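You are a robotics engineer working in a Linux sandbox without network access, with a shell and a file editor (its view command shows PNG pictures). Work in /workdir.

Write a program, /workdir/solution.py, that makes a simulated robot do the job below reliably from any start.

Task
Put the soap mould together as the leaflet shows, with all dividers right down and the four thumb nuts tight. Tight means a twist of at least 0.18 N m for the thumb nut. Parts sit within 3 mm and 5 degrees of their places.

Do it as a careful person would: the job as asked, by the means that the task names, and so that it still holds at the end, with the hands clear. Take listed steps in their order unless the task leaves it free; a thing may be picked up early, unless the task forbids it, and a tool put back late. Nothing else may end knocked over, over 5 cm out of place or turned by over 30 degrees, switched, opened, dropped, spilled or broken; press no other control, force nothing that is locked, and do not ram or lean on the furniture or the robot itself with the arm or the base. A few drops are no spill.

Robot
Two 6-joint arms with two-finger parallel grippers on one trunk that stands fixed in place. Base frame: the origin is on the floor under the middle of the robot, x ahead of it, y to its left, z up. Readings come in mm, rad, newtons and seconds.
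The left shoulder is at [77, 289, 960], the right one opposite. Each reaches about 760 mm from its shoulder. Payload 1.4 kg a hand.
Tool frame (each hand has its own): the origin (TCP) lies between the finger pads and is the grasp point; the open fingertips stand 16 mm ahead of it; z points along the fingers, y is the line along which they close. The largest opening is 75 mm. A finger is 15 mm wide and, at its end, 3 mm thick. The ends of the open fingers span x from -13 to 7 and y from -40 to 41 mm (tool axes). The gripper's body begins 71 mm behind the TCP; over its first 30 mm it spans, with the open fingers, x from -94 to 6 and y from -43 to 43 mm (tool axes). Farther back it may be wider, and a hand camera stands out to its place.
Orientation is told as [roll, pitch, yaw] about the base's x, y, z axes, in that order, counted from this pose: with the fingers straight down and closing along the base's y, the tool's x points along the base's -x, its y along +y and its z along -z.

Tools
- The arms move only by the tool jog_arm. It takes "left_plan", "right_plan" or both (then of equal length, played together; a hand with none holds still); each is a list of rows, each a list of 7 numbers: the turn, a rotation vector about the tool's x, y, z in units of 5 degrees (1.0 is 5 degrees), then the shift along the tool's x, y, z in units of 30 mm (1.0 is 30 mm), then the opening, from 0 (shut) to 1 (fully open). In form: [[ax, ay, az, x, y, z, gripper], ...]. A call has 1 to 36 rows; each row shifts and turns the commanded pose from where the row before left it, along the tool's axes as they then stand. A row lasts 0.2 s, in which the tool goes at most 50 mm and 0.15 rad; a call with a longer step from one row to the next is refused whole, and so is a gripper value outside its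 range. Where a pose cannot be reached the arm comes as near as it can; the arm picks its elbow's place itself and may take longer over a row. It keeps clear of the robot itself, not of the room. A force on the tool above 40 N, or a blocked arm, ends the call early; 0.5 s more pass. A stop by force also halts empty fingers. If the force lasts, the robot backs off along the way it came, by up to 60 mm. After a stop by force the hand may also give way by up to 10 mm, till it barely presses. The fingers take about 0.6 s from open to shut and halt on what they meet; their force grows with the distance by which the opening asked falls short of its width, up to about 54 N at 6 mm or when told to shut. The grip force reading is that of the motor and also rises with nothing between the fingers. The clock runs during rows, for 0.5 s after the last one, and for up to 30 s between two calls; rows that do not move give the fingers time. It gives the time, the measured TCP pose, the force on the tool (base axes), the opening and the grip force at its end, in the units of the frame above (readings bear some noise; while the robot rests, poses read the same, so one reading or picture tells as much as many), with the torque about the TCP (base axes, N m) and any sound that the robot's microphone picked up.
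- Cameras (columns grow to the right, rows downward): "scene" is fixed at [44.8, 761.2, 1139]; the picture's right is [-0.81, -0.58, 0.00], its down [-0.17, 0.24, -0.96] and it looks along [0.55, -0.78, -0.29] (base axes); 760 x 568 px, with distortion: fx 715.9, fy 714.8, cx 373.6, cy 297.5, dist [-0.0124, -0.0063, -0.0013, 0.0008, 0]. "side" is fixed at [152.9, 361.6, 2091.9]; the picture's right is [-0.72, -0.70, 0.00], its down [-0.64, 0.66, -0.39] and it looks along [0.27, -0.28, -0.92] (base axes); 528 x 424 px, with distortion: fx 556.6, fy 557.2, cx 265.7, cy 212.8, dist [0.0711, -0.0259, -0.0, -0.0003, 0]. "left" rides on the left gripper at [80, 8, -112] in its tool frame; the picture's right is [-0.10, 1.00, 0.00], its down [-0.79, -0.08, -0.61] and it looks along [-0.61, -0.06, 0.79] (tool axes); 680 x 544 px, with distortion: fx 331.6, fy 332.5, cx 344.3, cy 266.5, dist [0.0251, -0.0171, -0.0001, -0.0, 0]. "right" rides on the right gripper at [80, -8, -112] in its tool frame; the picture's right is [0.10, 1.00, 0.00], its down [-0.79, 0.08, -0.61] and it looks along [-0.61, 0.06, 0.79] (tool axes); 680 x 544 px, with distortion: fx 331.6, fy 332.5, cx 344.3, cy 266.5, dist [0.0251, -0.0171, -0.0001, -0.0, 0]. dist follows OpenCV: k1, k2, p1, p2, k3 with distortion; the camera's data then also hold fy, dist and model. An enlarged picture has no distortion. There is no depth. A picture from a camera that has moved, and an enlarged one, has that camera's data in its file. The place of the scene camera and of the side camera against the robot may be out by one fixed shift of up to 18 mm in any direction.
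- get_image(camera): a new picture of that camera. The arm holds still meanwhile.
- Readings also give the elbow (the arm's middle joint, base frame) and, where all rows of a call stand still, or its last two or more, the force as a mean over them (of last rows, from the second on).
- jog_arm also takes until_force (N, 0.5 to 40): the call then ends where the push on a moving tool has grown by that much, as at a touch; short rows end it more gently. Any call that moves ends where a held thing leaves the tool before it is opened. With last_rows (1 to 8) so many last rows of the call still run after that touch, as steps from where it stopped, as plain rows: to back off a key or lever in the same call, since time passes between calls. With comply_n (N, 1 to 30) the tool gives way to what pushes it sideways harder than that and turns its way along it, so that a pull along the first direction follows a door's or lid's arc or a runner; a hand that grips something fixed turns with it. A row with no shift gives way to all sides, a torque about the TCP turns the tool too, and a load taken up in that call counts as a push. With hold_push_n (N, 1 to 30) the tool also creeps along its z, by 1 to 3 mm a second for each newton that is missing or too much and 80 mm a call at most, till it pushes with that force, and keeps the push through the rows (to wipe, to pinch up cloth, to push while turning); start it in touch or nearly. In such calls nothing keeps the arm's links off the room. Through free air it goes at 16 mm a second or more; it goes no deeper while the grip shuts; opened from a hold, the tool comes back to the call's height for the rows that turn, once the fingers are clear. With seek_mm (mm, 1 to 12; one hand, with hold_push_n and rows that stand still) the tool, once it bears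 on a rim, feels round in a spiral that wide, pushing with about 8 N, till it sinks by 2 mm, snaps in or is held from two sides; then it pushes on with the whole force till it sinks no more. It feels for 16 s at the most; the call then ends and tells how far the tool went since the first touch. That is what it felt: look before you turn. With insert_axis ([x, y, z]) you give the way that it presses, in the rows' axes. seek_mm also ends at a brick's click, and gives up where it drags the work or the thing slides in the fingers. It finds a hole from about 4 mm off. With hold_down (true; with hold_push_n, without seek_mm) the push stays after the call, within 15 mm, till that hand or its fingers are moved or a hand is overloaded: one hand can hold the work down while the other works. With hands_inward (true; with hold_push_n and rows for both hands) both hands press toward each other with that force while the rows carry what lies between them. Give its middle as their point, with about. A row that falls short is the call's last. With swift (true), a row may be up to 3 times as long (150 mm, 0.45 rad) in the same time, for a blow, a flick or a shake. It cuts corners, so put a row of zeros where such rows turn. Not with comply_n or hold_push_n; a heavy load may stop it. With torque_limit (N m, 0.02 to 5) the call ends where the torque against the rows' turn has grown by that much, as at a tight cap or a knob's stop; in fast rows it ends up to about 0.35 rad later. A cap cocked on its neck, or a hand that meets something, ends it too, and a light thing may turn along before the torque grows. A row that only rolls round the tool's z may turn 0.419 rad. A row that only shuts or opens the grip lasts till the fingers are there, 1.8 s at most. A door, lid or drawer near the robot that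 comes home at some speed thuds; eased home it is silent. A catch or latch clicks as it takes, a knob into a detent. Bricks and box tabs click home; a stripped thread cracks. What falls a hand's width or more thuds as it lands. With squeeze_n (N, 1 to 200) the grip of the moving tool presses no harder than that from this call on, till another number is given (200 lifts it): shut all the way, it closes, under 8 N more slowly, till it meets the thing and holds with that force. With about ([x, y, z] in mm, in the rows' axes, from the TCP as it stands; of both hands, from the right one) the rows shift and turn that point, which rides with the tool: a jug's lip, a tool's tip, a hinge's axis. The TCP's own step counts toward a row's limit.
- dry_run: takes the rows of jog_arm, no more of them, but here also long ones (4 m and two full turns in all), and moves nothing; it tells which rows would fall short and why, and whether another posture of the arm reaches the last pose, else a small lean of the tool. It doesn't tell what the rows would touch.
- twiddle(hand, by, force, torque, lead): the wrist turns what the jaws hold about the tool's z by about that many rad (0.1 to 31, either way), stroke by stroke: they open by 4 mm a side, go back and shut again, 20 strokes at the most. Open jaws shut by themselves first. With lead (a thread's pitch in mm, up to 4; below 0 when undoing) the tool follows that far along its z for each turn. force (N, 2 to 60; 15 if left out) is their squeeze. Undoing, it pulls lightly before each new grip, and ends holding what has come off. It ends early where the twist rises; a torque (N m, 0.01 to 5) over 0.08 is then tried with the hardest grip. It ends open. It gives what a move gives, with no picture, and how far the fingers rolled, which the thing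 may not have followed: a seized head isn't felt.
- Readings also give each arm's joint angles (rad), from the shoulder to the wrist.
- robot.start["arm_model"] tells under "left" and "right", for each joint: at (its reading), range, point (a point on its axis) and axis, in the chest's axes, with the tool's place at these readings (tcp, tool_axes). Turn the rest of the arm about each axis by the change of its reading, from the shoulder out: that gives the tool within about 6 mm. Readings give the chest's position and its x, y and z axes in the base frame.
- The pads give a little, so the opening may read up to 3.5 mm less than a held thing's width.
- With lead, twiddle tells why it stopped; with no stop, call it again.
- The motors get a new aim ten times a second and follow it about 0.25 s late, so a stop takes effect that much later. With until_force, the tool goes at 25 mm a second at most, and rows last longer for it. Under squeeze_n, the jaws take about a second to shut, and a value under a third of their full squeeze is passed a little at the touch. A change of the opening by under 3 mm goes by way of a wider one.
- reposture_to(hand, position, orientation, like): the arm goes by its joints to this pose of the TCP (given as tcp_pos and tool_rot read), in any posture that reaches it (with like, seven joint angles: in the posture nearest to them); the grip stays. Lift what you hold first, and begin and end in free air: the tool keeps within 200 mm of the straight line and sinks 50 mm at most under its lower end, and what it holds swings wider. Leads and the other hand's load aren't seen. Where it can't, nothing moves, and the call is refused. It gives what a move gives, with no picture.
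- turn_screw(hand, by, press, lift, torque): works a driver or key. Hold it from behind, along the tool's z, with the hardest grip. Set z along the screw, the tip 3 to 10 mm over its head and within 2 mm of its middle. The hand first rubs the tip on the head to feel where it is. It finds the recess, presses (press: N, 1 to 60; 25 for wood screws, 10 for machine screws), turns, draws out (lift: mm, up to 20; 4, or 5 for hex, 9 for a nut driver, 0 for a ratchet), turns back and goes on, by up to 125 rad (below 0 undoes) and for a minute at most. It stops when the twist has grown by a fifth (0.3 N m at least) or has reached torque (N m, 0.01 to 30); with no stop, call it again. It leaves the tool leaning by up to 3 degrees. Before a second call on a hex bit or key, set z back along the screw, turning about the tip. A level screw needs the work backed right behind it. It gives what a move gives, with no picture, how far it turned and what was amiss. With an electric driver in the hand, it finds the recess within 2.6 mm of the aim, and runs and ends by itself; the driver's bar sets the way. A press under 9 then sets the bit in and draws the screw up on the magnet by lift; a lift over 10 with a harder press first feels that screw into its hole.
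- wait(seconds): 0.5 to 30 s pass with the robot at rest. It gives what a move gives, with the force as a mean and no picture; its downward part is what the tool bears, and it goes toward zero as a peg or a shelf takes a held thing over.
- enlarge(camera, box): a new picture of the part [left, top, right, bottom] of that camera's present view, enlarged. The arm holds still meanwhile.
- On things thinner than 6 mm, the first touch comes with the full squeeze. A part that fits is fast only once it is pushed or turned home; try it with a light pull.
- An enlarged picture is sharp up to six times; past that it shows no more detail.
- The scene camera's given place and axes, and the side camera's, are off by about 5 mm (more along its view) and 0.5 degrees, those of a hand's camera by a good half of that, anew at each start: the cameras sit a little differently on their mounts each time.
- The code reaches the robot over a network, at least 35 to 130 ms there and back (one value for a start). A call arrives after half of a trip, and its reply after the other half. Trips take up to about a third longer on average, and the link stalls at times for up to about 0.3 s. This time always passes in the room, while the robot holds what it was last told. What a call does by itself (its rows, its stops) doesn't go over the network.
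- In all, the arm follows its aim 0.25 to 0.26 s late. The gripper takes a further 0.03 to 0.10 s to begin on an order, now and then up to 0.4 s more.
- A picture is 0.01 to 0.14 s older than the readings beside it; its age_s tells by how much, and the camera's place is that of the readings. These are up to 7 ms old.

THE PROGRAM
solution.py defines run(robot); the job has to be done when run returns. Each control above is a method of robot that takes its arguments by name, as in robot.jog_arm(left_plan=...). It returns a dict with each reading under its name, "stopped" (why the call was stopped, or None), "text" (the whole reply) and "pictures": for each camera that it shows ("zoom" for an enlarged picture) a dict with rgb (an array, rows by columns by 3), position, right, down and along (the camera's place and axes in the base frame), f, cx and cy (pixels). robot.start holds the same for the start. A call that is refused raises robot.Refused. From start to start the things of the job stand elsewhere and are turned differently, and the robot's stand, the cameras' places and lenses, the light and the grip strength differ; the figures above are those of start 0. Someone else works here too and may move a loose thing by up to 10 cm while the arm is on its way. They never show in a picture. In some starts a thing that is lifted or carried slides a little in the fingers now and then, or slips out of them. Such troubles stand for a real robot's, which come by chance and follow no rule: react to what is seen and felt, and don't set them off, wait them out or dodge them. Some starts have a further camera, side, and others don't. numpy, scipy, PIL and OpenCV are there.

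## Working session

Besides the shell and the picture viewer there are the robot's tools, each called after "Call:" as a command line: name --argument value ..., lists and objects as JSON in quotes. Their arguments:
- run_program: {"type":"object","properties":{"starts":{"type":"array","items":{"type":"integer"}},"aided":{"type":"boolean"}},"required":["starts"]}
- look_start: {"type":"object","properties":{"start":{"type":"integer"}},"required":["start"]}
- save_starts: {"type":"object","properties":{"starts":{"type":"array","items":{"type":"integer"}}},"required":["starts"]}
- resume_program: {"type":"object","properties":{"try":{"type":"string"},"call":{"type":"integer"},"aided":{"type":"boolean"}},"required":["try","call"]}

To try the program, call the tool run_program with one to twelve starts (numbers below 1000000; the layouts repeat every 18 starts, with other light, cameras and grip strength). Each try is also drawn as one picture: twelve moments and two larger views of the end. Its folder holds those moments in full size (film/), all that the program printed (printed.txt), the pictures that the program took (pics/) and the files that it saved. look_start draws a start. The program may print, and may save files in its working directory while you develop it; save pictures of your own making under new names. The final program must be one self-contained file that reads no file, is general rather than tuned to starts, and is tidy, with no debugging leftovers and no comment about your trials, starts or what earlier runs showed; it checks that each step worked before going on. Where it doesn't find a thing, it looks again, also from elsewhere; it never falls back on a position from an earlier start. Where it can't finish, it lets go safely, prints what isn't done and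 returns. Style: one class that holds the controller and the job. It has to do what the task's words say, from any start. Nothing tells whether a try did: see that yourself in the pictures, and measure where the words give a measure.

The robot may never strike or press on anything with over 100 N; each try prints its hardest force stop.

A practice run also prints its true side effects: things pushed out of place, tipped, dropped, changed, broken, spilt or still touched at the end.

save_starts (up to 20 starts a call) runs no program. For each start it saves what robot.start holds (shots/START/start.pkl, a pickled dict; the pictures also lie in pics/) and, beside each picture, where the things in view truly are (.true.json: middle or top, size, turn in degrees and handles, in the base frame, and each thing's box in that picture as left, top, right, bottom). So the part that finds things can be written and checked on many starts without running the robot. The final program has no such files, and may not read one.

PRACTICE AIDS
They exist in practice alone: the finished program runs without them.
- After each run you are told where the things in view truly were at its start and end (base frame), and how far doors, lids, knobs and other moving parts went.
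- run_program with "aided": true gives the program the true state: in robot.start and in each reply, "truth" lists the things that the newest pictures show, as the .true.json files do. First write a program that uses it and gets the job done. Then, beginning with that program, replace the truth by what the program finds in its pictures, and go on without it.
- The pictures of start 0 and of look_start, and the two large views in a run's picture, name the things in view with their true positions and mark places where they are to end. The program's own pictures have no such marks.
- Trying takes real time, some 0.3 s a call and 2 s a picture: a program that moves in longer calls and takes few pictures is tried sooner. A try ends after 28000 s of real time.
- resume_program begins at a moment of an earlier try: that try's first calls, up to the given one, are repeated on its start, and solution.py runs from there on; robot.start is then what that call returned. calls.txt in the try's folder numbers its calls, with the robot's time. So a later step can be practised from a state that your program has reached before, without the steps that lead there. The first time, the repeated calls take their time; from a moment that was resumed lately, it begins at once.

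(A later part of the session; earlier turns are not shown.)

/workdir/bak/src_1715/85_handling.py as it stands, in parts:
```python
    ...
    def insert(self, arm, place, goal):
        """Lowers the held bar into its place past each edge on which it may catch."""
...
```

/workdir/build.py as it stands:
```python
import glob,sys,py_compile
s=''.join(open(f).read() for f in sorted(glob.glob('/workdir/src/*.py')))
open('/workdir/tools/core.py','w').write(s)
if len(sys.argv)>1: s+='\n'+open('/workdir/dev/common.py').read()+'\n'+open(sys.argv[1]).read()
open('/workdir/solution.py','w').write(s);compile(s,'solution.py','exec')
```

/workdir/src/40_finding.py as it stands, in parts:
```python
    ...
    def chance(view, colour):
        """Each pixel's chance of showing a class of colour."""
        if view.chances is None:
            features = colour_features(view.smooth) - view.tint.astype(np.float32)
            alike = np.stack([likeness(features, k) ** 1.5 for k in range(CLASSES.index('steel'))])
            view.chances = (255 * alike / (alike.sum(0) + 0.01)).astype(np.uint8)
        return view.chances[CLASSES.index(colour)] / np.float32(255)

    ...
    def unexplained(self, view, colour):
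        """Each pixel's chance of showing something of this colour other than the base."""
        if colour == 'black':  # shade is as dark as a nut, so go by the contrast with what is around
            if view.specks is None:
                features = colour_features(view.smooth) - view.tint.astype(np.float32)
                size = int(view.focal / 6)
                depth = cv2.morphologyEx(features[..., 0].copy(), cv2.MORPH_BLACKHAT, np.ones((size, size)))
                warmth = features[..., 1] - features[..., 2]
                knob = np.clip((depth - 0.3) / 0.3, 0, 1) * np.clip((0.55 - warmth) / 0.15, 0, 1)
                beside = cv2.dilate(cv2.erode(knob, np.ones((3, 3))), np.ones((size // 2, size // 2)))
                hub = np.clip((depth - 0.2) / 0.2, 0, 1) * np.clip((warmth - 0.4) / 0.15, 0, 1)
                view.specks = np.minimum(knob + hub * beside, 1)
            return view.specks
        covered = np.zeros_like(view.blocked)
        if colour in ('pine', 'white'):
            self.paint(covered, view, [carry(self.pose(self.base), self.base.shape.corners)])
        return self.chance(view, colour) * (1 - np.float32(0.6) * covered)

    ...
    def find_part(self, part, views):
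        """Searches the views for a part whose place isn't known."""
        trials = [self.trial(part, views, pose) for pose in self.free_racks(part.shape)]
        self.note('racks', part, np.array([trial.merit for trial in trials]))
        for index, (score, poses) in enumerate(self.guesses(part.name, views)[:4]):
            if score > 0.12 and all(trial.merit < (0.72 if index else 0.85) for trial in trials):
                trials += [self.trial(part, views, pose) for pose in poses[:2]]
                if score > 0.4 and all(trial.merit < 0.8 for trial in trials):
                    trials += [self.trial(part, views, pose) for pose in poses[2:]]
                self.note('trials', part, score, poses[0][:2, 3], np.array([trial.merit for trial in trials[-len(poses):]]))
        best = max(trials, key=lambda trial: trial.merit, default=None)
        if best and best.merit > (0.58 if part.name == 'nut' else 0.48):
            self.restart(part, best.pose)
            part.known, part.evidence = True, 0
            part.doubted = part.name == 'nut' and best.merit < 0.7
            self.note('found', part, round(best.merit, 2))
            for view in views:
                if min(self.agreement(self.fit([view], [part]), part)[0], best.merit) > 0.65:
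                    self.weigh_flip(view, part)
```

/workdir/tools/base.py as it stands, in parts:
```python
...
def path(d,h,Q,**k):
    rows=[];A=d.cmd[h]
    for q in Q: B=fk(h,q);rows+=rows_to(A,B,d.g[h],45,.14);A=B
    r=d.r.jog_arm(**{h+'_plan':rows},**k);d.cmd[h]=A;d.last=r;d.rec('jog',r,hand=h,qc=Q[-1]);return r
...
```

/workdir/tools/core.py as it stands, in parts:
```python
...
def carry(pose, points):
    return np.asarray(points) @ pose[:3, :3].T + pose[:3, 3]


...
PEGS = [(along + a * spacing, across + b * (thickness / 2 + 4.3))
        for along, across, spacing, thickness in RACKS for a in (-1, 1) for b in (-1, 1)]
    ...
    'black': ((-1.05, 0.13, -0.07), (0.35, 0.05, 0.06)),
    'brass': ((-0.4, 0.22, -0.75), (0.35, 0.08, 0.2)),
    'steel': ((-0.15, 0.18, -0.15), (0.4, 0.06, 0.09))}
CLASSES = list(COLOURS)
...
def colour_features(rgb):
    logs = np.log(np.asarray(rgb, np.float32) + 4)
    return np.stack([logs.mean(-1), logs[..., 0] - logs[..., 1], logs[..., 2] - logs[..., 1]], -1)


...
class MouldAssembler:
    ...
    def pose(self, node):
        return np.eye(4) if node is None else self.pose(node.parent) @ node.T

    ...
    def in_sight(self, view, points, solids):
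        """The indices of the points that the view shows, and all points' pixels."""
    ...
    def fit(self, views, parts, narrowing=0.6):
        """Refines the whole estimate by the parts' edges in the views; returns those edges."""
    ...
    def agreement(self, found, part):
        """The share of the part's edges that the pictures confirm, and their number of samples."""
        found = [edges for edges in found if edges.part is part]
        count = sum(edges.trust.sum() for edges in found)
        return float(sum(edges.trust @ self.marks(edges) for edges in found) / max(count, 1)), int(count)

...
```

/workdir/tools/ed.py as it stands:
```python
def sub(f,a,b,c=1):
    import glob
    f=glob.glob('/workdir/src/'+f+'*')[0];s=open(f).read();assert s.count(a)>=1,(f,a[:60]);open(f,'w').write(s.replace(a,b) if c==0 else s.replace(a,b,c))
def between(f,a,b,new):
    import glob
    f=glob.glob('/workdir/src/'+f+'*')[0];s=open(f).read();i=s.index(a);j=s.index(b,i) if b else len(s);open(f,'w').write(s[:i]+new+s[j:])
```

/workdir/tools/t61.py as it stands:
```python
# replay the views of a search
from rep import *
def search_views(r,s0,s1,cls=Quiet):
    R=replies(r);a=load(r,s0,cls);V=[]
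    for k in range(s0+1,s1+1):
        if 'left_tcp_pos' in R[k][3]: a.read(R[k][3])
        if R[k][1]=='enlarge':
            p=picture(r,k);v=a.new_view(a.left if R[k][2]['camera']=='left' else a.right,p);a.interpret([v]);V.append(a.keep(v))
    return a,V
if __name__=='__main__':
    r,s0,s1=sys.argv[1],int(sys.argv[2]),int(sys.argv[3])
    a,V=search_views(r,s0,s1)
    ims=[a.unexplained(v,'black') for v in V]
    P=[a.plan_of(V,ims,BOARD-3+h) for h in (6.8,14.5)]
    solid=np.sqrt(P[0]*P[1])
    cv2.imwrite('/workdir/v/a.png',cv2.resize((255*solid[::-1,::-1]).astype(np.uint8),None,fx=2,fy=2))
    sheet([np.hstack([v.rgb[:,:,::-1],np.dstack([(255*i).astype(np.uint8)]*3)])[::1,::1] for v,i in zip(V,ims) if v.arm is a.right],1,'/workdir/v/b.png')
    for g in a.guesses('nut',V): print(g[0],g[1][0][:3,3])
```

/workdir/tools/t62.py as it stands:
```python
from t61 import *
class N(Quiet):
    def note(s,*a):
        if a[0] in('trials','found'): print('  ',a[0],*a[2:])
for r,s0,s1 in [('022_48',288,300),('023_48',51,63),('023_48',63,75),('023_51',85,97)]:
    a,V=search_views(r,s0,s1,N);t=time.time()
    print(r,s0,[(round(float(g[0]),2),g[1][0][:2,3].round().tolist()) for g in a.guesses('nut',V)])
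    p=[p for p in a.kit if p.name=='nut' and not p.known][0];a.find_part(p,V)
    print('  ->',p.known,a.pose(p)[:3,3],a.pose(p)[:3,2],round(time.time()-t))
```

```bash
cd /workdir && cat src/50_motion.py src/86_fitting.py
```

```text
    # ------------------------------------------------------------------------ moving

    def joints(self, arm, pose):
        """The joint readings at which the hand truly has this pose, or comes within a few mm of it."""
        pose = shifted(pose, -arm.errors[24:])
        inward = unit(arm.links[1] - carry(pose, -WRIST_TO_TCP))
        for short in range(0, 13, 2):
            q = joints_for(arm.side, shifted(pose, short * inward))
            q = q - self.bend(arm, q, arm.slack) @ arm.errors
            if np.all((q > LOWEST) & (q < HIGHEST)):
                return q
        raise Setback('a pose is out of the reach of the %s arm' % arm.name)

    def strain(self, arm, *tools):
        """How near poses, or arrays of them, bring the arm to its limits; infinite beyond."""
        q = joints_for(arm.side, shifted(np.array(tools), -arm.errors[24:])) - (arm.true_q - arm.q)
        margin = np.minimum(q - LOWEST, HIGHEST - q).min((0, -1))
        return np.where(margin > 0.07, 6 * np.maximum(0, 0.3 - margin), np.inf)

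    def send(self, aims, **options):
        """Plays joint aims, given for one arm or both, as rows; raises Setback at a stop."""
        rows = {arm: [] for arm in aims}
        for targets in zip(*aims.values()):
            steps = [step_between(chain(arm.side, arm.aim)[0], chain(arm.side, target)[0])
                     for arm, target in zip(aims, targets)]
            count = 1 + int((np.linalg.norm(np.reshape(steps, (-1, 2, 3)), axis=2) / LONGEST_ROW).max())
            for arm, target in zip(aims, targets):
                poses = [chain(arm.side, q)[0] for q in np.linspace(arm.aim, target, count + 1)]
                for step in map(step_between, poses, poses[1:]):
                    rows[arm].append([*(np.degrees(step[3:]) / 5).tolist(), *(step[:3] / 30).tolist(),
                                      float(arm.opening / OPENING)])
                arm.aim = target
        for first in range(0, len(rows[arm]), 36):
            try:
                self.read(self.robot.jog_arm(**{arm.name + '_plan': rows[arm][first:first + 36]
                                                for arm in aims}, **options))
                lines = self.reply['text'].splitlines()
                trouble = self.reply['stopped'] or next((line for line in lines if 'out of reach' in line), '')
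            except self.robot.Refused as refusal:
                trouble = str(refusal)
            if trouble:
                for arm in self.arms:
                    self.regain(arm)
                raise Stop(trouble)

    @staticmethod
    def slack_aim(arm):
        """The aim at which the arm stays where it is and pushes nowhere."""
        return arm.q + arm.lag.mean(0) * friction_scale(arm.side, arm.q)

    def regain(self, arm):
        """Sets the arm's aim anew after a call that left it unknown."""
        aim = self.slack_aim(arm)
        pose = chain(arm.side, aim)[0]
        angles = Rotation.from_matrix(pose[:3, :3] @ DOWN).as_euler('xyz')
        with contextlib.suppress(self.robot.Refused):
            self.read(self.robot.reposture_to(hand=arm.name, position=pose[:3, 3].tolist(),
                                              orientation=angles.tolist()))
        arm.aim = aim

    def bias(self, arm, force=np.zeros(3), point=None):
        """What the aims must lead by to bear the load and to push with a force at a point."""
        pose, points, axes = chain(arm.side, arm.q)
        if arm.holding:
            point = carry(pose, arm.holding.T[:3, 3]) if point is None else point
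            force = force + WEIGHTS[arm.holding.name] * Z
        torques = jacobian(points, axes, pose[:3, 3] if point is None else point)[:3].T @ force
        return torques / STIFFNESS

    def lead(self, arm, path, force):
        """The aims that make the joints follow a path in spite of their friction."""
        anchor, arm.ways, aims = arm.q, np.zeros(6), []
        for q in path:
            moved = abs(q - anchor) > STEP
            arm.ways = np.where(moved, np.sign(q - anchor), arm.ways)
            anchor = np.where(moved, q, anchor)
            lag = np.select([arm.ways > 0, arm.ways < 0], arm.lag, arm.lag.mean(0))
            aims.append(q + lag * friction_scale(arm.side, q))
        return np.array(aims) + self.bias(arm, force)

    def follow(self, paths, learn=0.0, force=np.zeros(3), pause=False, **options):
        """Takes one arm or both along paths of joint readings; learns their lag in free air.

        With pause, the fingers first get the time to reach their opening.
        """
        starts, count = {arm: arm.q for arm in paths}, max(map(len, paths.values())) + 1
        self.send({arm: [*[arm.aim] * pause, *self.lead(arm, [*path, *[path[-1]] * (count - len(path))], force)]
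                   for arm, path in paths.items()}, **options)
        for arm, path in paths.items():
            self.note('follow', arm, path, starts[arm], learn)
            change = learn * np.clip(path[-1] - arm.q, -0.015, 0.015) * [arm.ways > 0, arm.ways < 0]
            arm.lag = np.clip(arm.lag + change, LAG - 0.016, LAG + 0.016)

    def descent(self, arm, goal, speed, last_speed):
        """The joint path down to a pose, in mm a row, that gets right above it early on."""
        drop = arm.T[2, 3] - goal[2, 3]
        count = int(2 * abs(drop) / (speed + last_speed)) + 3
        shares = np.cumsum(np.linspace(speed, last_speed, count))
        above = shifted(goal, drop * Z)
        return [self.joints(arm, shifted(between(arm.T, above, min(1, 3 * share)), -share * drop * Z))
                for share in shares / shares[-1]]

    def straight(self, arm, goal, speed):
        """The joint path for a straight way at a top speed in mm a row."""
        step = step_between(arm.T, goal)
        length = max(np.linalg.norm(step[:3]), 250 * np.linalg.norm(step[3:]))
        return [self.joints(arm, between(arm.T, goal, share)) for share in eased(1.5 * length / speed)]

    def line(self, arm, goal, speed=10, **options):
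        self.follow({arm: self.straight(arm, goal, speed)}, **options)

    def grip(self, arm, opening, squeeze=None):
        """Works the fingers while the arm rests slack where it is."""
        arm.opening, aim = opening, self.slack_aim(arm)
        for _ in range(5 if squeeze and squeeze < 8 else 1):  # a light squeeze shuts slowly
            width = arm.width
            self.send({arm: [aim] * 2}, **({'squeeze_n': squeeze} if squeeze else {}))
            if abs(width - arm.width) < 0.5:
                break

    def shove(self, arm, by):
        """Shifts the aim from where it was, without any correction for friction or a miss."""
        pose, points, axes = chain(arm.side, arm.aim)
        change = np.linalg.solve(jacobian(points, axes, pose[:3, 3]), np.r_[by, 0, 0, 0])
        self.send({arm: arm.aim + np.outer([0.25, 0.5, 0.75, 1, 1], change)})

    # ------------------------------------------------------------------------ keeping clear

    def obstacles(self, arm, without=(), parked=False):
        """Points on everything that this arm has to keep clear of, the other one perhaps parked."""
        clouds = [carry(self.pose(part), part.shape.skin) for part in self.parts
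                  if part.known and part is not arm.holding and part not in without]
        if self.board.known:
            clouds.append(carry(self.pose(self.board), LEAFLET))
        other = self.other(arm)
        return np.vstack([*clouds, self.berth(other, PARKED[other.name] if parked else other.q)])

    def berth(self, arm, q):
        """Points around an arm at these readings; the robot lets the other one come no nearer."""
        pose, links = self.hand_at(arm, q), chain(arm.side, q)[1]
        hand = [box_skin(piece.min(0) - room, piece.max(0) + room, 20)
                for piece in self.hand_pieces(arm.width) for room in [15 if piece[:, 2].max() > -60 else 35]]
        centres = np.linspace(links[2:4], links[3:5], 8).reshape(-1, 1, 3)
        return np.vstack([carry(pose, np.vstack(hand)), *(centres + 60 * unit(corners(-Z - X - Y, X + Y + Z)))])

    def clearance(self, pose, width, cloud, load=None):
        """The gap between a hand, with a load given as (shape, pose in the hand), and the room."""
        local = carry(inverse(pose), cloud)
        gaps, outline = [hand_gap(local, width)], np.vstack(self.hand_pieces(width))
        if load:
            gaps.append(box_distance(carry(inverse(load[1]), local), load[0].bounds[None]))
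            outline = np.vstack([outline, carry(load[1], load[0].corners)])
        outline = carry(pose, outline)
        gaps.append((outline[:, 2] - self.floor(outline)).min() + 1.5)
        return min(*gaps, self.wall_gap(pose, outline))

    def wall_gap(self, pose, outline):
        """How far a hand's outline, and the motor that stands out at the wrist, are from the wall."""
        wrist = carry(pose, -WRIST_TO_TCP)
        motor = wrist + 75 * unit((wrist - self.right.links[0]) * [1, 1, 0])
        aside, _, height = carry(inverse(self.pose(self.board)), np.vstack([outline, motor])).T
        gap = min((np.where(height > 150, SILL, WALL) - aside).min(), SILL - 43 - aside[-1])
        return gap if self.board.known else np.inf

    def hand_at(self, arm, q):
        return shifted(chain(arm.side, q + arm.true_q - arm.q)[0], arm.errors[24:])

    def route(self, arm, goal):
        """A joint path to these readings, raised as far as it takes to pass over everything."""
        cloud, width = self.obstacles(arm), max(arm.width, arm.opening)
        load = arm.holding and (arm.holding.shape, arm.holding.T)
        least = [self.clearance(self.hand_at(arm, q), width, cloud, load) - 2 for q in (arm.q, goal)]
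        for room, slope in ((18, 1 / 6), (12, 1 / 12), (8, 1 / 30)):
            routes = []
            for detour in DETOURS:
                stops = np.clip([arm.q, *(detour + [arm.q, goal]), goal], LOWEST + 0.02, HIGHEST - 0.02)
                marks = np.cumsum(np.r_[0, 1e-3 + np.linalg.norm(np.diff(stops, axis=0) * LEVERS, axis=1)])
                way, worst = interp1d(marks, stops, axis=0), 99
                for gone in np.arange(10, marks[-1], 18):
                    needed = min(room, least[0] + slope * gone, least[1] + slope * (marks[-1] - gone))
                    worst = min(worst, self.clearance(self.hand_at(arm, way(gone)), width, cloud, load) - needed)
                    if worst < -room / 3:
                        break
                routes.append((worst, way(eased(1.5 * marks[-1] / 42 + 1) * marks[-1])))
                worst, path = max(routes, key=lambda route: route[0])
                if worst > (0 if len(routes) < len(RAISINGS) else -room / 3):
                    return path
        raise Setback('there is no free way for the %s arm' % arm.name)

    def travel(self, arm, pose):
        self.travel_both({arm: self.joints(arm, pose)})

    def travel_both(self, goals):
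        """Takes the arms to joint readings, both at once unless one has to make way first."""
        while goals:
            paths = {}
            for arm, goal in goals.items():
                with contextlib.suppress(Setback):
                    paths[arm] = self.route(arm, goal)
            if not paths:
                raise Setback('there is no free way for the %s arm' % arm.name)
            self.follow(paths)
            for arm in paths:
                if abs(goals.pop(arm) - arm.q).max() > 0.06:
                    self.regain(arm)
                    self.follow({arm: self.route(arm, paths[arm][-1])})

    def other(self, arm):
        return self.left if arm is self.right else self.right

    # ------------------------------------------------------------------------ fitting a part

    def watch(self, arm, point):
        """Posts a free hand so that its camera sees a point past the working hand, out of its way."""
        cloud, back = self.obstacles(arm), -45 * self.other(arm).T[:3, 2]
        high = cloud[cloud[:, 2] > BOARD + 80]
        cloud = np.vstack([cloud, high - 40 * Z, high - 80 * Z, high - 80 * Z + back])
        for away, lean, azimuth in itertools.product((150, 180, 210, 250, 300), (0.6, 0.8, 1.0), (0.8, 1.05, 1.3)):
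            pose = frame(point, turn(Z, -arm.side * azimuth) @ turn(Y, -lean) @ DOWN) @ frame(-away * Z)
            if self.strain(arm, pose) < 1 and self.clearance(pose, 0, cloud) > 20:
                arm.opening = 0
                self.travel(arm, pose)
                return [arm]
        return []

    def feet(self, part, pose):
        """The two ends of a part's lower edge."""
        length, _, height = part.shape.size
        return carry(pose, [(way * (length / 2 - 3), 0, -height / 2) for way in (1, -1)])

    def target(self, part):
        """Where a part has to go, given where the parts that guide it truly stand on the base."""
        guides = [other for other in self.kit if other.done and other.name == GUIDES.get(part.name)]
        feet = self.feet(part, part.place)
        for guide in guides:
            near = np.linalg.norm(feet - guide.place[:3, 3], axis=1).argmin()
            feet[near] = carry(guide.T @ inverse(guide.place), feet[near])
        along = feet[0] - feet[1]
        return self.pose(self.base) @ frame([*feet.mean(0)[:2], part.place[2, 3]],
                                            turn(Z, np.arctan2(along[1], along[0])))

    def offsets(self, part):
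        """How far each foot is from its place: along the part, across it and upward."""
        target = self.target(part)
        return (self.feet(part, self.pose(part)) - self.feet(part, target)) @ target[:3, :3]

    def poised(self, part, step, aside=np.zeros(3)):
        """The hand's pose at a stage of the held part's way in, a little aside as given."""
        length, _, height = part.shape.size
        rotation = turn(Z, (aside[1] - aside[2]) / length) @ turn(Y, (step.lifts[1] - step.lifts[0]) / length)
        sole = frame((step.along + aside[0], aside[1:].mean(), step.lifts.mean() - height / 2), rotation)
        return self.target(part) @ sole @ frame(height / 2 * Z) @ inverse(part.T)

    def lower(self, arm, step, speeds, aside=np.zeros(3), **options):
        """Takes the held part to a stage; gives its offsets by the readings."""
        part = arm.holding
        self.follow({arm: self.descent(arm, self.poised(part, step, aside), *speeds)}, **options)
        self.note('lowered', step.lifts, aside, self.offsets(part).round(1).tolist())
        self.check_hold(arm)
        return self.offsets(part)

    def mould(self):
        """The base and all that is on it, after allowing for a shift by a touch."""
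        parts = [part for part in self.kit if part.known and part.parent is self.base]
        self.loosen(self.base, [0.3, 0.3, 0, 0, 0, 0.002])
        for part in parts:
            self.loosen(part, np.multiply([0.1, 0.1, 0.02, 0.001, 0, 0.0005], part.name != 'nut'))
        return [self.base, *parts]

    def examine(self, part, eyes):
        """Looks at a part and the mould with the given hands; tells how well the part is borne out."""
        reach = part.shape.corners * (5 if part.name == 'nut' else 1.2)
        bounds = np.vstack([carry(pose, reach) for pose in (self.pose(part), self.target(part))])
        if part.name != 'nut':
            bounds = np.vstack([bounds, carry(self.pose(self.base), self.base.shape.corners)])
        views = [self.photograph(eye, bounds) for eye in eyes]
        self.interpret(views, [*{part: 0, **dict.fromkeys(self.mould())}])
        self.note('seen', self.offsets(part).round(1).tolist(), step_between(inverse(part.parent.take.hold) if part.parent in self.arms else part.place, part.T))
        self.check_mould([view.seen for view in views])
        return max(view.seen[part][0] for view in views)

    def inspect(self, arm, eyes, slide=0.6, swivel=0.02):
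        """Gives the held part's offsets, allowing for a slide and a swivel in the fingers."""
        part = arm.holding
        self.check_hold(arm)
        self.in_hand(arm, part.T, slide, swivel)
        if self.examine(part, eyes) < 0.45:
            arm.take.direct = False
            raise Setback('the %s has turned in the fingers' % part.name)
        if part.name != 'nut' and self.pose(part)[:3, 1] @ self.target(part)[:3, 1] < 0:
            raise Setback('the %s faces the wrong way' % part.name)
        return self.offsets(part)

    def check_mould(self, seen):
        marks = np.array([mark for each in seen for part, mark in each.items()
                          if self.base in (part, part.parent)])
        if marks[:, 0] @ marks[:, 1] < 0.4 * marks[:, 1].sum():
            self.base.known = False
            raise Setback('the base is not where it was')

    @staticmethod
    def errors_of(offsets):
        """The offsets that matter on the way in: along the part, and across it at either foot."""
        return np.r_[offsets[:, 0].mean(), offsets[:, 1]]

    @staticmethod
    def chance_at(step, errors):
        """How likely a part passes a stage with these errors."""
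        return 0.5 - 0.5 * np.tanh((np.linalg.norm(errors * step.matters, axis=-1) - 1.3) / 0.7)

    def best_aside(self, step, weights):
        """Where to aim, given how likely each of the pictures' possible errors is by now."""
        mean = -weights @ BIASES / weights.sum()
        asides = np.where(step.matters > 0, np.vstack([mean, -BIASES[:150]]), mean)
        return asides[(self.chance_at(step, asides[:, None] + BIASES) @ weights).argmax()]

    def feel_way(self, arm, eyes):
        """Lowers the held part stage by stage; where it catches, lifts it and tries a little aside."""
        part, weights, trim = arm.holding, np.ones(len(BIASES)), np.zeros(3)
        nut = part.name == 'nut'
        for back, step in zip(STAGES[part.name], STAGES[part.name][1:]):
            entering, enough = step.lifts < step.gate, step.gate - (1.7 if nut else 3)
            for attempt in itertools.count():
                aside = self.best_aside(step, weights) + attempt / 3 * step.along * X
                if attempt:
                    self.lower(arm, back, (3, 3), aside + trim)
                offsets = self.lower(arm, step, (1.7, 1.3), aside + trim)
                miss = self.errors_of(offsets) - aside - step.along * X
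                if offsets[entering, 2].max() > enough - 1.2:
                    self.shove(arm, -3.5 * Z)
                    offsets = self.offsets(part)
                    self.note('pressed', offsets.round(1).tolist())
                if attempt or nut or offsets[entering, 2].max() > enough - 1.2:
                    offsets = self.inspect(arm, eyes)
                entered = offsets[entering, 2].max() < enough and abs(offsets[:, :2]).max() < 4.5
                chances = self.chance_at(step, BIASES + self.errors_of(offsets))
                weights *= 0.1 + (chances if entered else 1 - chances)
                if entered:
                    break
                trim = np.clip(trim - 0.6 * miss, -3, 3)
                self.save('caught')
                if attempt == 6:
                    raise Setback('the %s does not go in' % part.name)

    def engage(self, arm, place, goal):
        """Brings the held part over its place and into its guides; gives the hands that watch."""
        part, first = arm.holding, STAGES[arm.holding.name][0]
        turned = inverse(goal) @ self.pose(self.base) @ place
        self.attach(part, arm, turned)
        part.place, arm.take.hold = place, inverse(turned) @ arm.take.hold
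        self.travel(arm, shifted(self.poised(part, first), 19 * Z))
        eyes = [arm, *self.watch(self.other(arm), self.target(part)[:3, 3] + first.gate * Z + 10 * Z)]
        self.inspect(arm, eyes, 4, 0.07)
        for attempt in range(3):
            if attempt:
                self.lower(arm, stage(first.gate, first.lifts - first.gate + 14, first.along), (5, 5))
            miss = self.errors_of(self.lower(arm, first, (4, 1.2), learn=0.8)) - first.along * X
            if np.all(abs(miss) < (1.5, 1.1, 1.1)):
                break
        self.inspect(arm, eyes, 0.6, 0.01)
        self.feel_way(arm, eyes)
        return eyes

    def seat(self, arm, eyes):
        """Presses the held bar right down, lets go of it and checks how it sits."""
        part = arm.holding
        outward = self.pose(self.base)[:3, :3] @ (unit(part.place[:3, 3] * [1, 1, 0]) + X * (part.name != 'end'))
        if all(self.lower(arm, stage(0, (lift, lift)), (5, 4))[:, 2].max() > 23 for lift in (16, 6)):
            raise Setback('the %s sticks' % part.name)
        for depth in (-5, -12):
            offsets = self.lower(arm, stage(0, (depth, depth)), (6, 2),
                                 force=1.2 * outward * (part.name != 'short divider'))
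            if offsets[:, 2].max() < 1.8 or self.inspect(arm, eyes)[:, 2].max() < 1.8:
                break
        self.attach(part, self.base)
        self.withdraw(arm, arm.take.width + 14)
        self.loosen(part, [0.7, 0.7, 0.7, 0.01, 0.007, 0.007])
        part.done = any(self.examine(part, some) > 0.5 and self.sits(part) for some in ([arm], eyes))
        if not part.done:
            raise Setback('the %s does not sit right' % part.name)
        self.impose(part, self.base, part.place, [0.6, 0.6, 0.2, 0.008, 0.002, 0.005])

    def sits(self, part):
        """Whether a bar is right down between its guides, which leave it no room to be off."""
        offsets, step = self.offsets(part), step_between(part.place, part.T)
        return offsets[:, 2].max() < 2 and abs(offsets).max() < 3.5 and np.linalg.norm(step[3:]) < 0.1
```

```bash
cd /workdir/tools && (python3 t52.py 9 13 | grep -E "nut" | cut -c1-220 > ../v/o1.txt &  python3 t52.py 14 16 | grep nut | cut -c1-220 > ../v/o2.txt; wait); cat ../v/o1.txt ../v/o2.txt; sed -n 1,30p t52.py | head -3
```

```text
9 10.7 63.3 6.0 6.0 4.7 6.0 6.0 6.0 3.4 6.0 6.0 6.0 0.0 ['nut d=110.7 tilt 1/0 '] []
13 8.4 41.6 6.0 6.0 6.0 6.0 0.0 6.0 6.0 6.0 6.0 4.0 0.4 ['nut d=4.1 tilt 178/0 '] []
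14 9.9 69.8 6.0 6.0 6.0 6.0 6.0 6.0 0.3 6.0 6.0 6.0 0.0 ['nut d=3.9 tilt 46/0 '] ['!! 10 0.60/16 0.72/42']
16 10.1 40.1 6.0 6.0 6.0 6.0 6.0 6.0 3.0 6.0 6.0 6.0 0.0 ['nut d=70.6 tilt 1/0 '] []
import sys;sys.argv=[sys.argv[0],'0,1,2,3']+sys.argv[1:]
src=open('/workdir/tools/t2.py').read().replace("MouldAssembler.note=lambda *a:None","""def _n(s,*a): print(*[getattr(x,'name',x) for x in a])
MouldAssembler.note=_n
```

```bash
cd /workdir/tools && export OMP_NUM_THREADS=1; ( (python3 t52.py 9; python3 t52.py 13) | grep -E "nut" | cut -c1-200 > ../v/o1.txt & (python3 t52.py 14; python3 t52.py 16) | grep nut | cut -c1-200 > ../v/o2.txt; wait); cat ../v/o1.txt ../v/o2.txt | grep -v racks
```

```text
9 4.0 25.9 6.0 6.0 4.7 6.0 6.0 6.0 3.4 6.0 6.0 6.0 0.0 ['nut d=110.7 tilt 1/0 '] []
trials nut 0.9064424 [ 462.5 -222.5] [0.93 0.79]
found nut 0.93
trials nut 0.8945092 [ 430. -275.] [0.92 0.79]
found nut 0.92
trials nut 0.8698353 [ 440. -350.] [0.87 0.77]
found nut 0.87
trials nut 0.6708261 [495. 455.] [0.35 0.29 0.32 0.32 0.37 0.28 0.28 0.24 0.29 0.33 0.24 0.24 0.33 0.33 0.33 0.4  0.31 0.3 ]
trials nut 0.661348 [ 395. -125.] [0.39 0.38 0.33 0.55 0.42 0.29 0.41 0.36 0.38 0.3  0.37 0.39 0.34 0.28 0.33 0.34 0.27 0.37]
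trials nut 0.58017707 [ 655. -170.] [0.39 0.38 0.22 0.33 0.36 0.33 0.37 0.39 0.34 0.31 0.27 0.36 0.37 0.32 0.36 0.36 0.35 0.31]
trials nut 0.5461247 [585. 430.] [0.32 0.32 0.35 0.3  0.33 0.35 0.27 0.33 0.31 0.35 0.29 0.34 0.28 0.28 0.26 0.28 0.38 0.31]
13 4.0 22.1 6.0 6.0 6.0 6.0 0.0 6.0 6.0 6.0 6.0 4.0 0.4 ['nut d=4.1 tilt 178/0 '] []
trials nut 0.9102412 [ 545.  -267.5] [0.92 0.8 ]
found nut 0.92
trials nut 0.88742286 [ 500. -375.] [0.91 0.79]
found nut 0.91
trials nut 0.84864414 [ 595. -420.] [0.87 0.79]
found nut 0.87
flipped nut -0.01713605565545543
flipped nut -1.8106196213653452
trials nut 0.7914077 [ 490.  -222.5] [0.76 0.64 0.65 0.67 0.53 0.54 0.63 0.74 0.67 0.7  0.59 0.57 0.61 0.64 0.67 0.61 0.67 0.64]
found nut 0.76
flipped nut -0.7166299194812014
14 3.9 26.7 6.0 6.0 6.0 6.0 6.0 6.0 0.3 6.0 6.0 6.0 0.0 ['nut d=3.2 tilt 47/0 '] ['!! 10 0.60/16 0.72/42']
trials nut 0.8694354 [ 435.  -227.5] [0.94 0.8 ]
found nut 0.94
trials nut 0.8508976 [417.5 -85. ] [0.92 0.78]
found nut 0.92
trials nut 0.8127001 [ 442.5 -342.5] [0.77 0.74 0.88 0.66 0.56 0.69 0.66 0.72 0.71 0.7  0.64 0.62 0.71 0.63 0.66 0.61 0.66 0.65]
found nut 0.88
trials nut 0.75083935 [ 372.5 -182.5] [0.36 0.38 0.58 0.55 0.47 0.32 0.31 0.37 0.42 0.28 0.34 0.42 0.29 0.51 0.37 0.4  0.32 0.45]
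trials nut 0.6579045 [462.5 305. ] [0.26 0.24 0.22 0.28 0.17 0.25 0.25 0.2  0.17 0.21 0.25 0.15 0.12 0.23 0.3  0.23 0.27 0.19]
trials nut 0.6538888 [465. 380.] [0.14 0.15 0.18 0.21 0.19 0.17 0.14 0.13 0.16 0.14 0.12 0.15 0.15 0.19 0.18 0.2  0.22 0.17]
trials nut 0.63832855 [465. 350.] [0.19 0.18 0.21 0.19 0.2  0.16 0.16 0.16 0.18 0.16 0.15 0.14 0.14 0.18 0.19 0.2  0.2  0.17]
found nut 0.58
16 3.9 25.1 6.0 6.0 6.0 6.0 6.0 6.0 3.0 6.0 6.0 6.0 0.0 ['nut d=70.6 tilt 1/0 '] []
trials nut 0.8777839 [ 422.5 -182.5] [0.88 0.78]
found nut 0.88
trials nut 0.8362241 [ 422.5 -242.5] [0.95 0.8 ]
found nut 0.95
trials nut 0.8841933 [ 405.  -282.5] [0.9  0.79]
found nut 0.9
trials nut 0.6524538 [465.  292.5] [0.27 0.25 0.18 0.22 0.18 0.19 0.16 0.22 0.18 0.27 0.22 0.17 0.11 0.15 0.25 0.25 0.26 0.18]
trials nut 0.6450755 [ 375.  -122.5] [0.36 0.34 0.35 0.46 0.46 0.37 0.37 0.35 0.33 0.34 0.29 0.39 0.43 0.37 0.32 0.32 0.3  0.37]
trials nut 0.63452375 [467.5 325. ] [0.1  0.11 0.16 0.18 0.15 0.14 0.15 0.18 0.09 0.14 0.14 0.11 0.12 0.12 0.1  0.22 0.17 0.15]
trials nut 0.5906153 [530.  297.5] [0.32 0.36 0.35 0.28 0.3  0.31 0.35 0.34 0.31 0.38 0.24 0.26 0.21 0.24 0.33 0.3  0.39 0.27]
```

```bash
cd /workdir/tools && cat > t63.py <<'EOF'
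from t61 import *
for r,s0,s1,P in [('022_48',288,300,[505,-475+6.5,751]),('023_48',51,63,[506,-472.5+6.5,751]),('023_51',85,97,[507,-369.6+6.5,751])]:
    a,V=search_views(r,s0,s1)
    for v in V:
        f=colour_features(v.smooth)-v.tint;w=f[...,1]-f[...,2]
        out=[]
        for Q in [P]+[carry(a.pose(a.board),[*p,10]) for p in PEGS[-4:]]:
            i,s=a.in_sight(v,np.array([Q],float),[])
            if len(i): x,y=s[0].astype(int);W=w[max(y-5,0):y+6,max(x-5,0):x+6];k=W.argmax();F=f[max(y-5,0):y+6,max(x-5,0):x+6].reshape(-1,3)[k];out.append('%.2f(%.1f,%.2f,%.2f)'%(W.max(),*F))
            else: out.append('-')
        if out[0]!='-': print(r,out)
EOF
python3 t63.py
```

```text
022_48 ['2.01(-1.6,0.37,-1.64)', '0.78(-0.7,0.36,-0.41)', '0.74(-1.0,0.33,-0.41)', '0.75(-0.7,0.31,-0.44)', '0.66(-0.5,0.30,-0.36)']
022_48 ['2.25(-2.0,0.48,-1.77)', '-', '-', '-', '-']
022_48 ['1.85(-1.9,0.47,-1.38)', '0.72(-0.5,0.32,-0.40)', '0.69(-0.5,0.31,-0.38)', '0.78(-0.6,0.34,-0.44)', '0.70(-0.5,0.32,-0.38)']
022_48 ['2.06(-1.3,0.42,-1.65)', '-', '-', '-', '-']
023_48 ['2.12(-1.7,0.41,-1.72)', '0.68(-1.0,0.26,-0.42)', '0.31(-1.0,0.10,-0.21)', '0.71(-1.1,0.26,-0.45)', '-0.16(-0.4,-0.15,0.01)']
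023_48 ['2.19(-2.1,0.54,-1.66)', '-', '-', '-', '-']
023_48 ['1.90(-2.0,0.57,-1.32)', '0.61(-0.6,0.26,-0.35)', '-0.30(-0.0,-0.25,0.05)', '0.69(-0.9,0.28,-0.41)', '-0.26(-0.3,-0.23,0.03)']
023_48 ['1.96(-1.4,0.42,-1.55)', '-', '-', '-', '-']
023_51 ['1.83(-2.1,0.48,-1.35)', '0.64(-0.8,0.29,-0.35)', '0.61(-0.7,0.25,-0.36)', '0.69(-0.7,0.27,-0.42)', '0.43(-1.0,0.13,-0.30)']
023_51 ['2.39(-1.7,0.45,-1.94)', '0.62(-0.1,0.30,-0.32)', '0.56(-0.1,0.25,-0.31)', '0.65(-0.2,0.29,-0.37)', '0.51(-0.2,0.23,-0.28)']
023_51 ['2.02(-2.2,0.59,-1.43)', '0.61(-0.2,0.27,-0.34)', '0.38(-0.0,0.17,-0.21)', '0.65(-0.1,0.28,-0.37)', '0.54(-0.1,0.23,-0.31)']
023_51 ['1.71(-1.5,0.41,-1.30)', '0.64(-0.6,0.26,-0.38)', '-0.31(0.2,-0.26,0.05)', '0.67(-0.2,0.28,-0.39)', '-0.22(-0.1,-0.26,-0.04)']
023_51 ['1.41(-1.3,0.42,-0.99)', '0.61(-0.1,0.28,-0.33)', '0.13(-0.1,0.03,-0.10)', '0.67(-0.2,0.29,-0.38)', '0.49(-0.2,0.22,-0.27)']
```

```bash
cd /workdir && python3 - <<'EOF'
import sys;sys.path.insert(0,'/workdir/tools')
from ed import *
between('40',"                knob = np.clip((depth","            return view.specks","""                knob, hub = (0.55 - warmth) / 0.15, cv2.dilate((warmth - 1.1) / 0.2, np.ones((5, 5)))
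                view.specks = np.clip((depth - 0.3) / 0.3, 0, 1) * np.clip(np.maximum(knob, hub), 0, 1)
""")
sub('40',"range(CLASSES.index('steel'))","range(CLASSES.index('brass'))")
sub('10',"'brass': ((-0.4, 0.22, -0.75), (0.35, 0.08, 0.2))","'brass': ((-0.8, 0.3, -1.05), (0.5, 0.12, 0.35))")
sub('40',"""            for view in views:
                if min(self.agreement(self.fit([view], [part]), part)[0], best.merit) > 0.65:
""","""            for view in views:
                share = self.agreement(self.fit([view], [part]), part)[0]
                if min(share, best.merit) > 0.65 and part.name != 'nut':
""")
EOF
sed -n '/def unexplained/,/def guesses/p' src/40_finding.py; python3 build.py; cd tools;  export OMP_NUM_THREADS=1; ( (python3 t52.py 9; python3 t52.py 13; python3 t62.py) | grep -E "nut|found|->" | cut -c1-200 > ../v/o1.txt & (python3 t52.py 14; python3 t52.py 16) | grep nut | cut -c1-200 > ../v/o2.txt; wait); cat ../v/o1.txt ../v/o2.txt | grep -v racks
```

```text
    def unexplained(self, view, colour):
        """Each pixel's chance of showing something of this colour other than the base."""
        if colour == 'black':  # shade is as dark as a nut, so go by the contrast with what is around
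            if view.specks is None:
                features = colour_features(view.smooth) - view.tint.astype(np.float32)
                size = int(view.focal / 6)
                depth = cv2.morphologyEx(features[..., 0].copy(), cv2.MORPH_BLACKHAT, np.ones((size, size)))
                warmth = features[..., 1] - features[..., 2]
                knob, hub = (0.55 - warmth) / 0.15, cv2.dilate((warmth - 1.1) / 0.2, np.ones((5, 5)))
                view.specks = np.clip((depth - 0.3) / 0.3, 0, 1) * np.clip(np.maximum(knob, hub), 0, 1)
            return view.specks
        covered = np.zeros_like(view.blocked)
        if colour in ('pine', 'white'):
            self.paint(covered, view, [carry(self.pose(self.base), self.base.shape.corners)])
        return self.chance(view, colour) * (1 - np.float32(0.6) * covered)

    def guesses(self, kind, views):
9 3.8 24.9 6.0 6.0 4.7 6.0 6.0 6.0 3.4 0.0 0.0 0.0 0.0 ['nut d=110.7 tilt 1/0 '] []
found short divider 0.94
   weigh short divider 0 -> 2.3 [239.9 -99.9  28. ] [1. 1. 1. 1.]
   weigh short divider 2.3 -> 6 [240.  -99.9  28. ] [1. 1. 1. 1.]
   weigh short divider 6 -> 6.0 [240.  -99.9  28. ] [1. 1. 1. 1.]
   weigh short divider 6.0 -> 6.0 [ 239.9 -100.    28.1] [1. 1. 1. 1.]
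   weigh short divider 6.0 -> 6 [ 239.9 -100.    28. ] [1. 1. 1. 1.]
found short divider 0.92
   weigh short divider 0 -> 0.4 [-240.3  -99.9   28. ] [1. 1. 1. 1.]
   weigh short divider 0.4 -> 1.3 [-240.3 -100.    28. ] [1. 1. 1. 1.]
   weigh short divider 1.3 -> 1.3 [-240.1 -100.1   28.1] [1. 1. 1. 1.]
   weigh short divider 1.3 -> 1.3 [-240.1 -100.1   28.1] [1. 1. 1. 1.]
   weigh short divider 1.3 -> 3.4 [-240.1 -100.1   28.1] [1. 1. 1. 1.]
found long divider 0.79
   weigh long divider 0 -> 6 [-295.1  -19.9   28. ] [1. 1. 1. 1.]
   weigh long divider 6 -> 6 [-295.1  -19.9   28. ] [1. 1. 1. 1.]
   weigh long divider 6 -> 6.0 [-295.   -20.    28.1] [1. 1. 1. 1.]
   weigh long divider 6.0 -> 6 [-295.   -20.    28.1] [1. 1. 1. 1.]
   weigh long divider 6 -> 6.0 [-295.   -20.    28.1] [1. 1. 1. 1.]
   weigh long divider 6.0 -> 6 [-294.9  -20.1   28.2] [1. 1. 1. 1.]
found side 0.92
   weigh side 0 -> 3.8 [-214.6 -160.6   13.3] [-0.99 -0.99  1.    1.  ]
   weigh side 3.8 -> 3.8 [-213.9 -160.7   13.7] [-0.99 -0.99  1.    1.  ]
   weigh side 3.8 -> 4.7 [-214.  -160.6   13.7] [-0.99 -0.99  1.    1.  ]
   weigh side 4.7 -> 4.7 [-214.1 -160.7   13.7] [-0.99 -0.99  1.    1.  ]
found side 0.89
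   weigh side 0 -> 6 [-310.3  124.4   19. ] [-0.38  0.38 -1.    1.  ]
   weigh side 6 -> 6 [-309.8  123.6   19.8] [-0.37  0.37 -1.    1.  ]
   weigh side 6 -> 6 [-309.8  123.8   19.8] [-0.37  0.37 -1.    1.  ]
   weigh side 6 -> 6 [-309.8  123.7   19.9] [-0.37  0.37 -1.    1.  ]
   weigh side 6 -> 6 [-310.   123.9   19.7] [-0.38  0.38 -1.    1.  ]
found end 0.94
   weigh end 0 -> 6 [295.3  39.9  19.5] [-1. -1.  1.  1.]
   weigh end 6 -> 6 [294.9  39.7  19.7] [-1. -1.  1.  1.]
   weigh end 6 -> 6 [294.9  39.9  19.5] [-1. -1.  1.  1.]
   weigh end 6 -> 6 [294.9  39.9  19.7] [-1. -1.  1.  1.]
   weigh end 6 -> 6 [294.9  39.9  19.7] [-1. -1.  1.  1.]
   weigh end 6 -> 6 [294.9  39.9  19.7] [-1. -1.  1.  1.]
found end 0.93
   weigh end 0 -> 1.4 [274.6 188.7  16.8] [-0.42 -0.42  1.    1.  ]
   weigh end 1.4 -> 6 [274.2 188.4  17.2] [-0.42 -0.42  1.    1.  ]
   weigh end 6 -> 6 [274.  188.4  17.4] [-0.41 -0.41  1.    1.  ]
   weigh end 6 -> 6 [274.1 188.4  17.4] [-0.42 -0.42  1.    1.  ]
   weigh end 6 -> 6 [274.  188.4  17.4] [-0.42 -0.42  1.    1.  ]
   weigh end 6 -> 6 [274.1 188.5  17.4] [-0.42 -0.42  1.    1.  ]
trials nut 0.9018406 [ 462.5 -222.5] [0.93 0.79]
found nut 0.93
trials nut 0.89049387 [ 430. -275.] [0.93 0.79]
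found nut 0.93
trials nut 0.86582613 [ 440. -350.] [0.88 0.78]
found nut 0.88
trials nut 0.68216944 [ 395. -125.] [0.39 0.4  0.4  0.55 0.43 0.31 0.4  0.37 0.38 0.29 0.41 0.4  0.35 0.27 0.31 0.34 0.27 0.37]
trials nut 0.6244601 [585. 430.] [0.38 0.35 0.36 0.31 0.34 0.41 0.29 0.37 0.37 0.37 0.29 0.34 0.32 0.34 0.3  0.3  0.4  0.37]
trials nut 0.5685127 [ 650.  -167.5] [0.42 0.39 0.26 0.33 0.36 0.38 0.42 0.48 0.35 0.35 0.37 0.41 0.41 0.37 0.42 0.42 0.37 0.33]
trials nut 0.5534672 [492.5 455. ] [0.32 0.22 0.3  0.27 0.33 0.23 0.19 0.25 0.33 0.27 0.22 0.25 0.32 0.33 0.39 0.36 0.35 0.28]
found short divider 0.91
   weigh short divider 0 -> 6 [-239.9  -99.8   28.1] [1. 1. 1. 1.]
   weigh short divider 6 -> 6 [-240.   -99.9   28.2] [1. 1. 1. 1.]
   weigh short divider 6 -> 6 [-239.9 -100.    28.2] [1. 1. 1. 1.]
   weigh short divider 6 -> 6 [-240.  -100.    28.2] [1. 1. 1. 1.]
   weigh short divider 6 -> 6.0 [-240.  -100.    28.3] [1. 1. 1. 1.]
   weigh short divider 6.0 -> 6 [-240.  -100.    28.2] [1. 1. 1. 1.]
found short divider 0.79
   weigh short divider 0 -> 0.3 [239.8 -99.9  28. ] [-1. -1.  1.  1.]
   weigh short divider 0.3 -> 6 [240.  -99.8  27.9] [-1. -1.  1.  1.]
   weigh short divider 6 -> 6 [ 239.8 -100.    28. ] [-1. -1.  1.  1.]
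   weigh short divider 6 -> 6 [ 239.8 -100.    27.9] [-1. -1.  1.  1.]
   weigh short divider 6 -> 6 [ 239.8 -100.    27.9] [-1. -1.  1.  1.]
   weigh short divider 6 -> 6 [ 239.8 -100.    27.9] [-1. -1.  1.  1.]
found long divider 0.63
found side 0.86
   weigh side 0 -> 6 [-294.5   39.8   19.8] [ 1. -1. -1.  1.]
   weigh side 6 -> 6 [-294.5   39.7   19.8] [ 1. -1. -1.  1.]
   weigh side 6 -> 6 [-294.9   40.1   19.7] [ 1. -1. -1.  1.]
   weigh side 6 -> 6 [-294.9   40.1   19.7] [ 1. -1. -1.  1.]
   weigh side 6 -> 6 [-294.9   40.1   19.7] [ 1. -1. -1.  1.]
   weigh side 6 -> 6 [-295.    40.2   19.7] [ 1. -1. -1.  1.]
found side 0.87
   weigh side 0 -> 6 [-300.9  -43.7   19.6] [-1. -1.  1.  1.]
   weigh side 6 -> 6 [-300.7  -44.1   20. ] [-1. -1.  1.  1.]
   weigh side 6 -> 6 [-300.9  -43.8   19.7] [-1. -1.  1.  1.]
   weigh side 6 -> 6 [-301.   -43.9   19.8] [-1. -1.  1.  1.]
   weigh side 6 -> 6.0 [-301.   -43.9   19.9] [-1. -1.  1.  1.]
   weigh side 6.0 -> 6 [-301.   -43.9   19.8] [-1. -1.  1.  1.]
found end 0.91
   weigh end 0 -> 0.8 [351.4 141.9  19. ] [-0.82 -0.82  0.99  1.  ]
   weigh end 0.8 -> 6 [350.9 141.5  19.3] [-0.82 -0.82  0.99  1.  ]
   weigh end 6 -> 6 [350.7 141.3  19.5] [-0.82 -0.82  0.99  1.  ]
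   weigh end 6 -> 6 [350.7 141.4  19.5] [-0.82 -0.82  0.99  1.  ]
   weigh end 6 -> 6 [350.7 141.4  19.6] [-0.82 -0.82  0.99  1.  ]
   weigh end 6 -> 6 [350.9 141.6  19.6] [-0.82 -0.82  0.99  1.  ]
found end 0.78
   weigh end 0 -> 6 [ 224.2 -135.7   19.8] [-1.  1. -1.  1.]
   weigh end 6 -> 6 [ 223.9 -135.8   20. ] [-1.  1. -1.  1.]
   weigh end 6 -> 6 [ 223.9 -135.8   19.9] [-1.  1. -1.  1.]
   weigh end 6 -> 6 [ 223.9 -135.9   19.9] [-1.  1. -1.  1.]
   weigh end 6 -> 6 [ 223.9 -135.9   19.8] [-1.  1. -1.  1.]
   weigh end 6 -> 6 [ 223.9 -135.9   19.9] [-1.  1. -1.  1.]
   weigh end 6 -> 6 [ 223.9 -135.9   20. ] [-1.  1. -1.  1.]
trials nut 0.9101999 [ 545.  -267.5] [0.93 0.8 ]
found nut 0.93
trials nut 0.8871344 [ 500. -375.] [0.91 0.79]
found nut 0.91
trials nut 0.8485632 [ 595. -420.] [0.88 0.79]
found nut 0.88
trials nut 0.7887965 [ 490.  -222.5] [0.77 0.63 0.66 0.66 0.53 0.55 0.64 0.74 0.67 0.7  0.6  0.59 0.61 0.65 0.68 0.62 0.67 0.65]
found nut 0.77
   found 0.75
  -> True [ 505.04 -475.22  750.34] [ 0.01 -1.   -0.01] 2
   found 0.77
  -> True [ 506.1  -472.5   750.19] [ 0.01 -1.   -0.01] 2
   found 0.76
  -> True [ 506.05 -476.28  750.14] [-0.01 -1.   -0.02] 2
   found 0.73
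  -> True [ 507.21 -369.68  750.87] [-0.11 -0.99 -0.01] 2
trials nut 0.8662125 [ 435.  -227.5] [0.94 0.79]
found nut 0.94
trials nut 0.8498593 [417.5 -85. ] [0.92 0.78]
found nut 0.92
trials nut 0.77484417 [ 442.5 -342.5] [0.77 0.72 0.88 0.64 0.57 0.69 0.63 0.7  0.69 0.68 0.64 0.61 0.63 0.61 0.64 0.6  0.63 0.63]
found nut 0.88
trials nut 0.74871707 [ 375.  -182.5] [0.77 0.34 0.62 0.59 0.59 0.6  0.37 0.42 0.43 0.67 0.53 0.59 0.57 0.54 0.39 0.35 0.28 0.58]
found nut 0.77
16 3.8 24.4 6.0 6.0 6.0 6.0 6.0 6.0 3.0 0.0 0.0 0.0 0.0 ['nut d=70.6 tilt 1/0 '] []
trials nut 0.87077504 [ 422.5 -182.5] [0.88 0.77]
found nut 0.88
trials nut 0.82878685 [ 422.5 -242.5] [0.96 0.78]
found nut 0.96
trials nut 0.8760794 [ 405.  -282.5] [0.9  0.79]
found nut 0.9
trials nut 0.6579539 [465. 315.] [0.24 0.25 0.34 0.28 0.31 0.29 0.33 0.36 0.3  0.33 0.36 0.25 0.26 0.28 0.4  0.32 0.2  0.28]
trials nut 0.64414775 [ 375.  -122.5] [0.38 0.38 0.36 0.47 0.46 0.41 0.41 0.36 0.34 0.34 0.3  0.4  0.43 0.39 0.36 0.33 0.31 0.39]
trials nut 0.5966721 [462.5 287.5] [0.36 0.3  0.25 0.26 0.28 0.26 0.35 0.35 0.32 0.39 0.35 0.28 0.21 0.26 0.37 0.29 0.35 0.26]
trials nut 0.5662896 [467.5 367.5] [0.22 0.21 0.27 0.28 0.36 0.25 0.28 0.31 0.31 0.31 0.31 0.22 0.25 0.25 0.33 0.32 0.28 0.23]
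```

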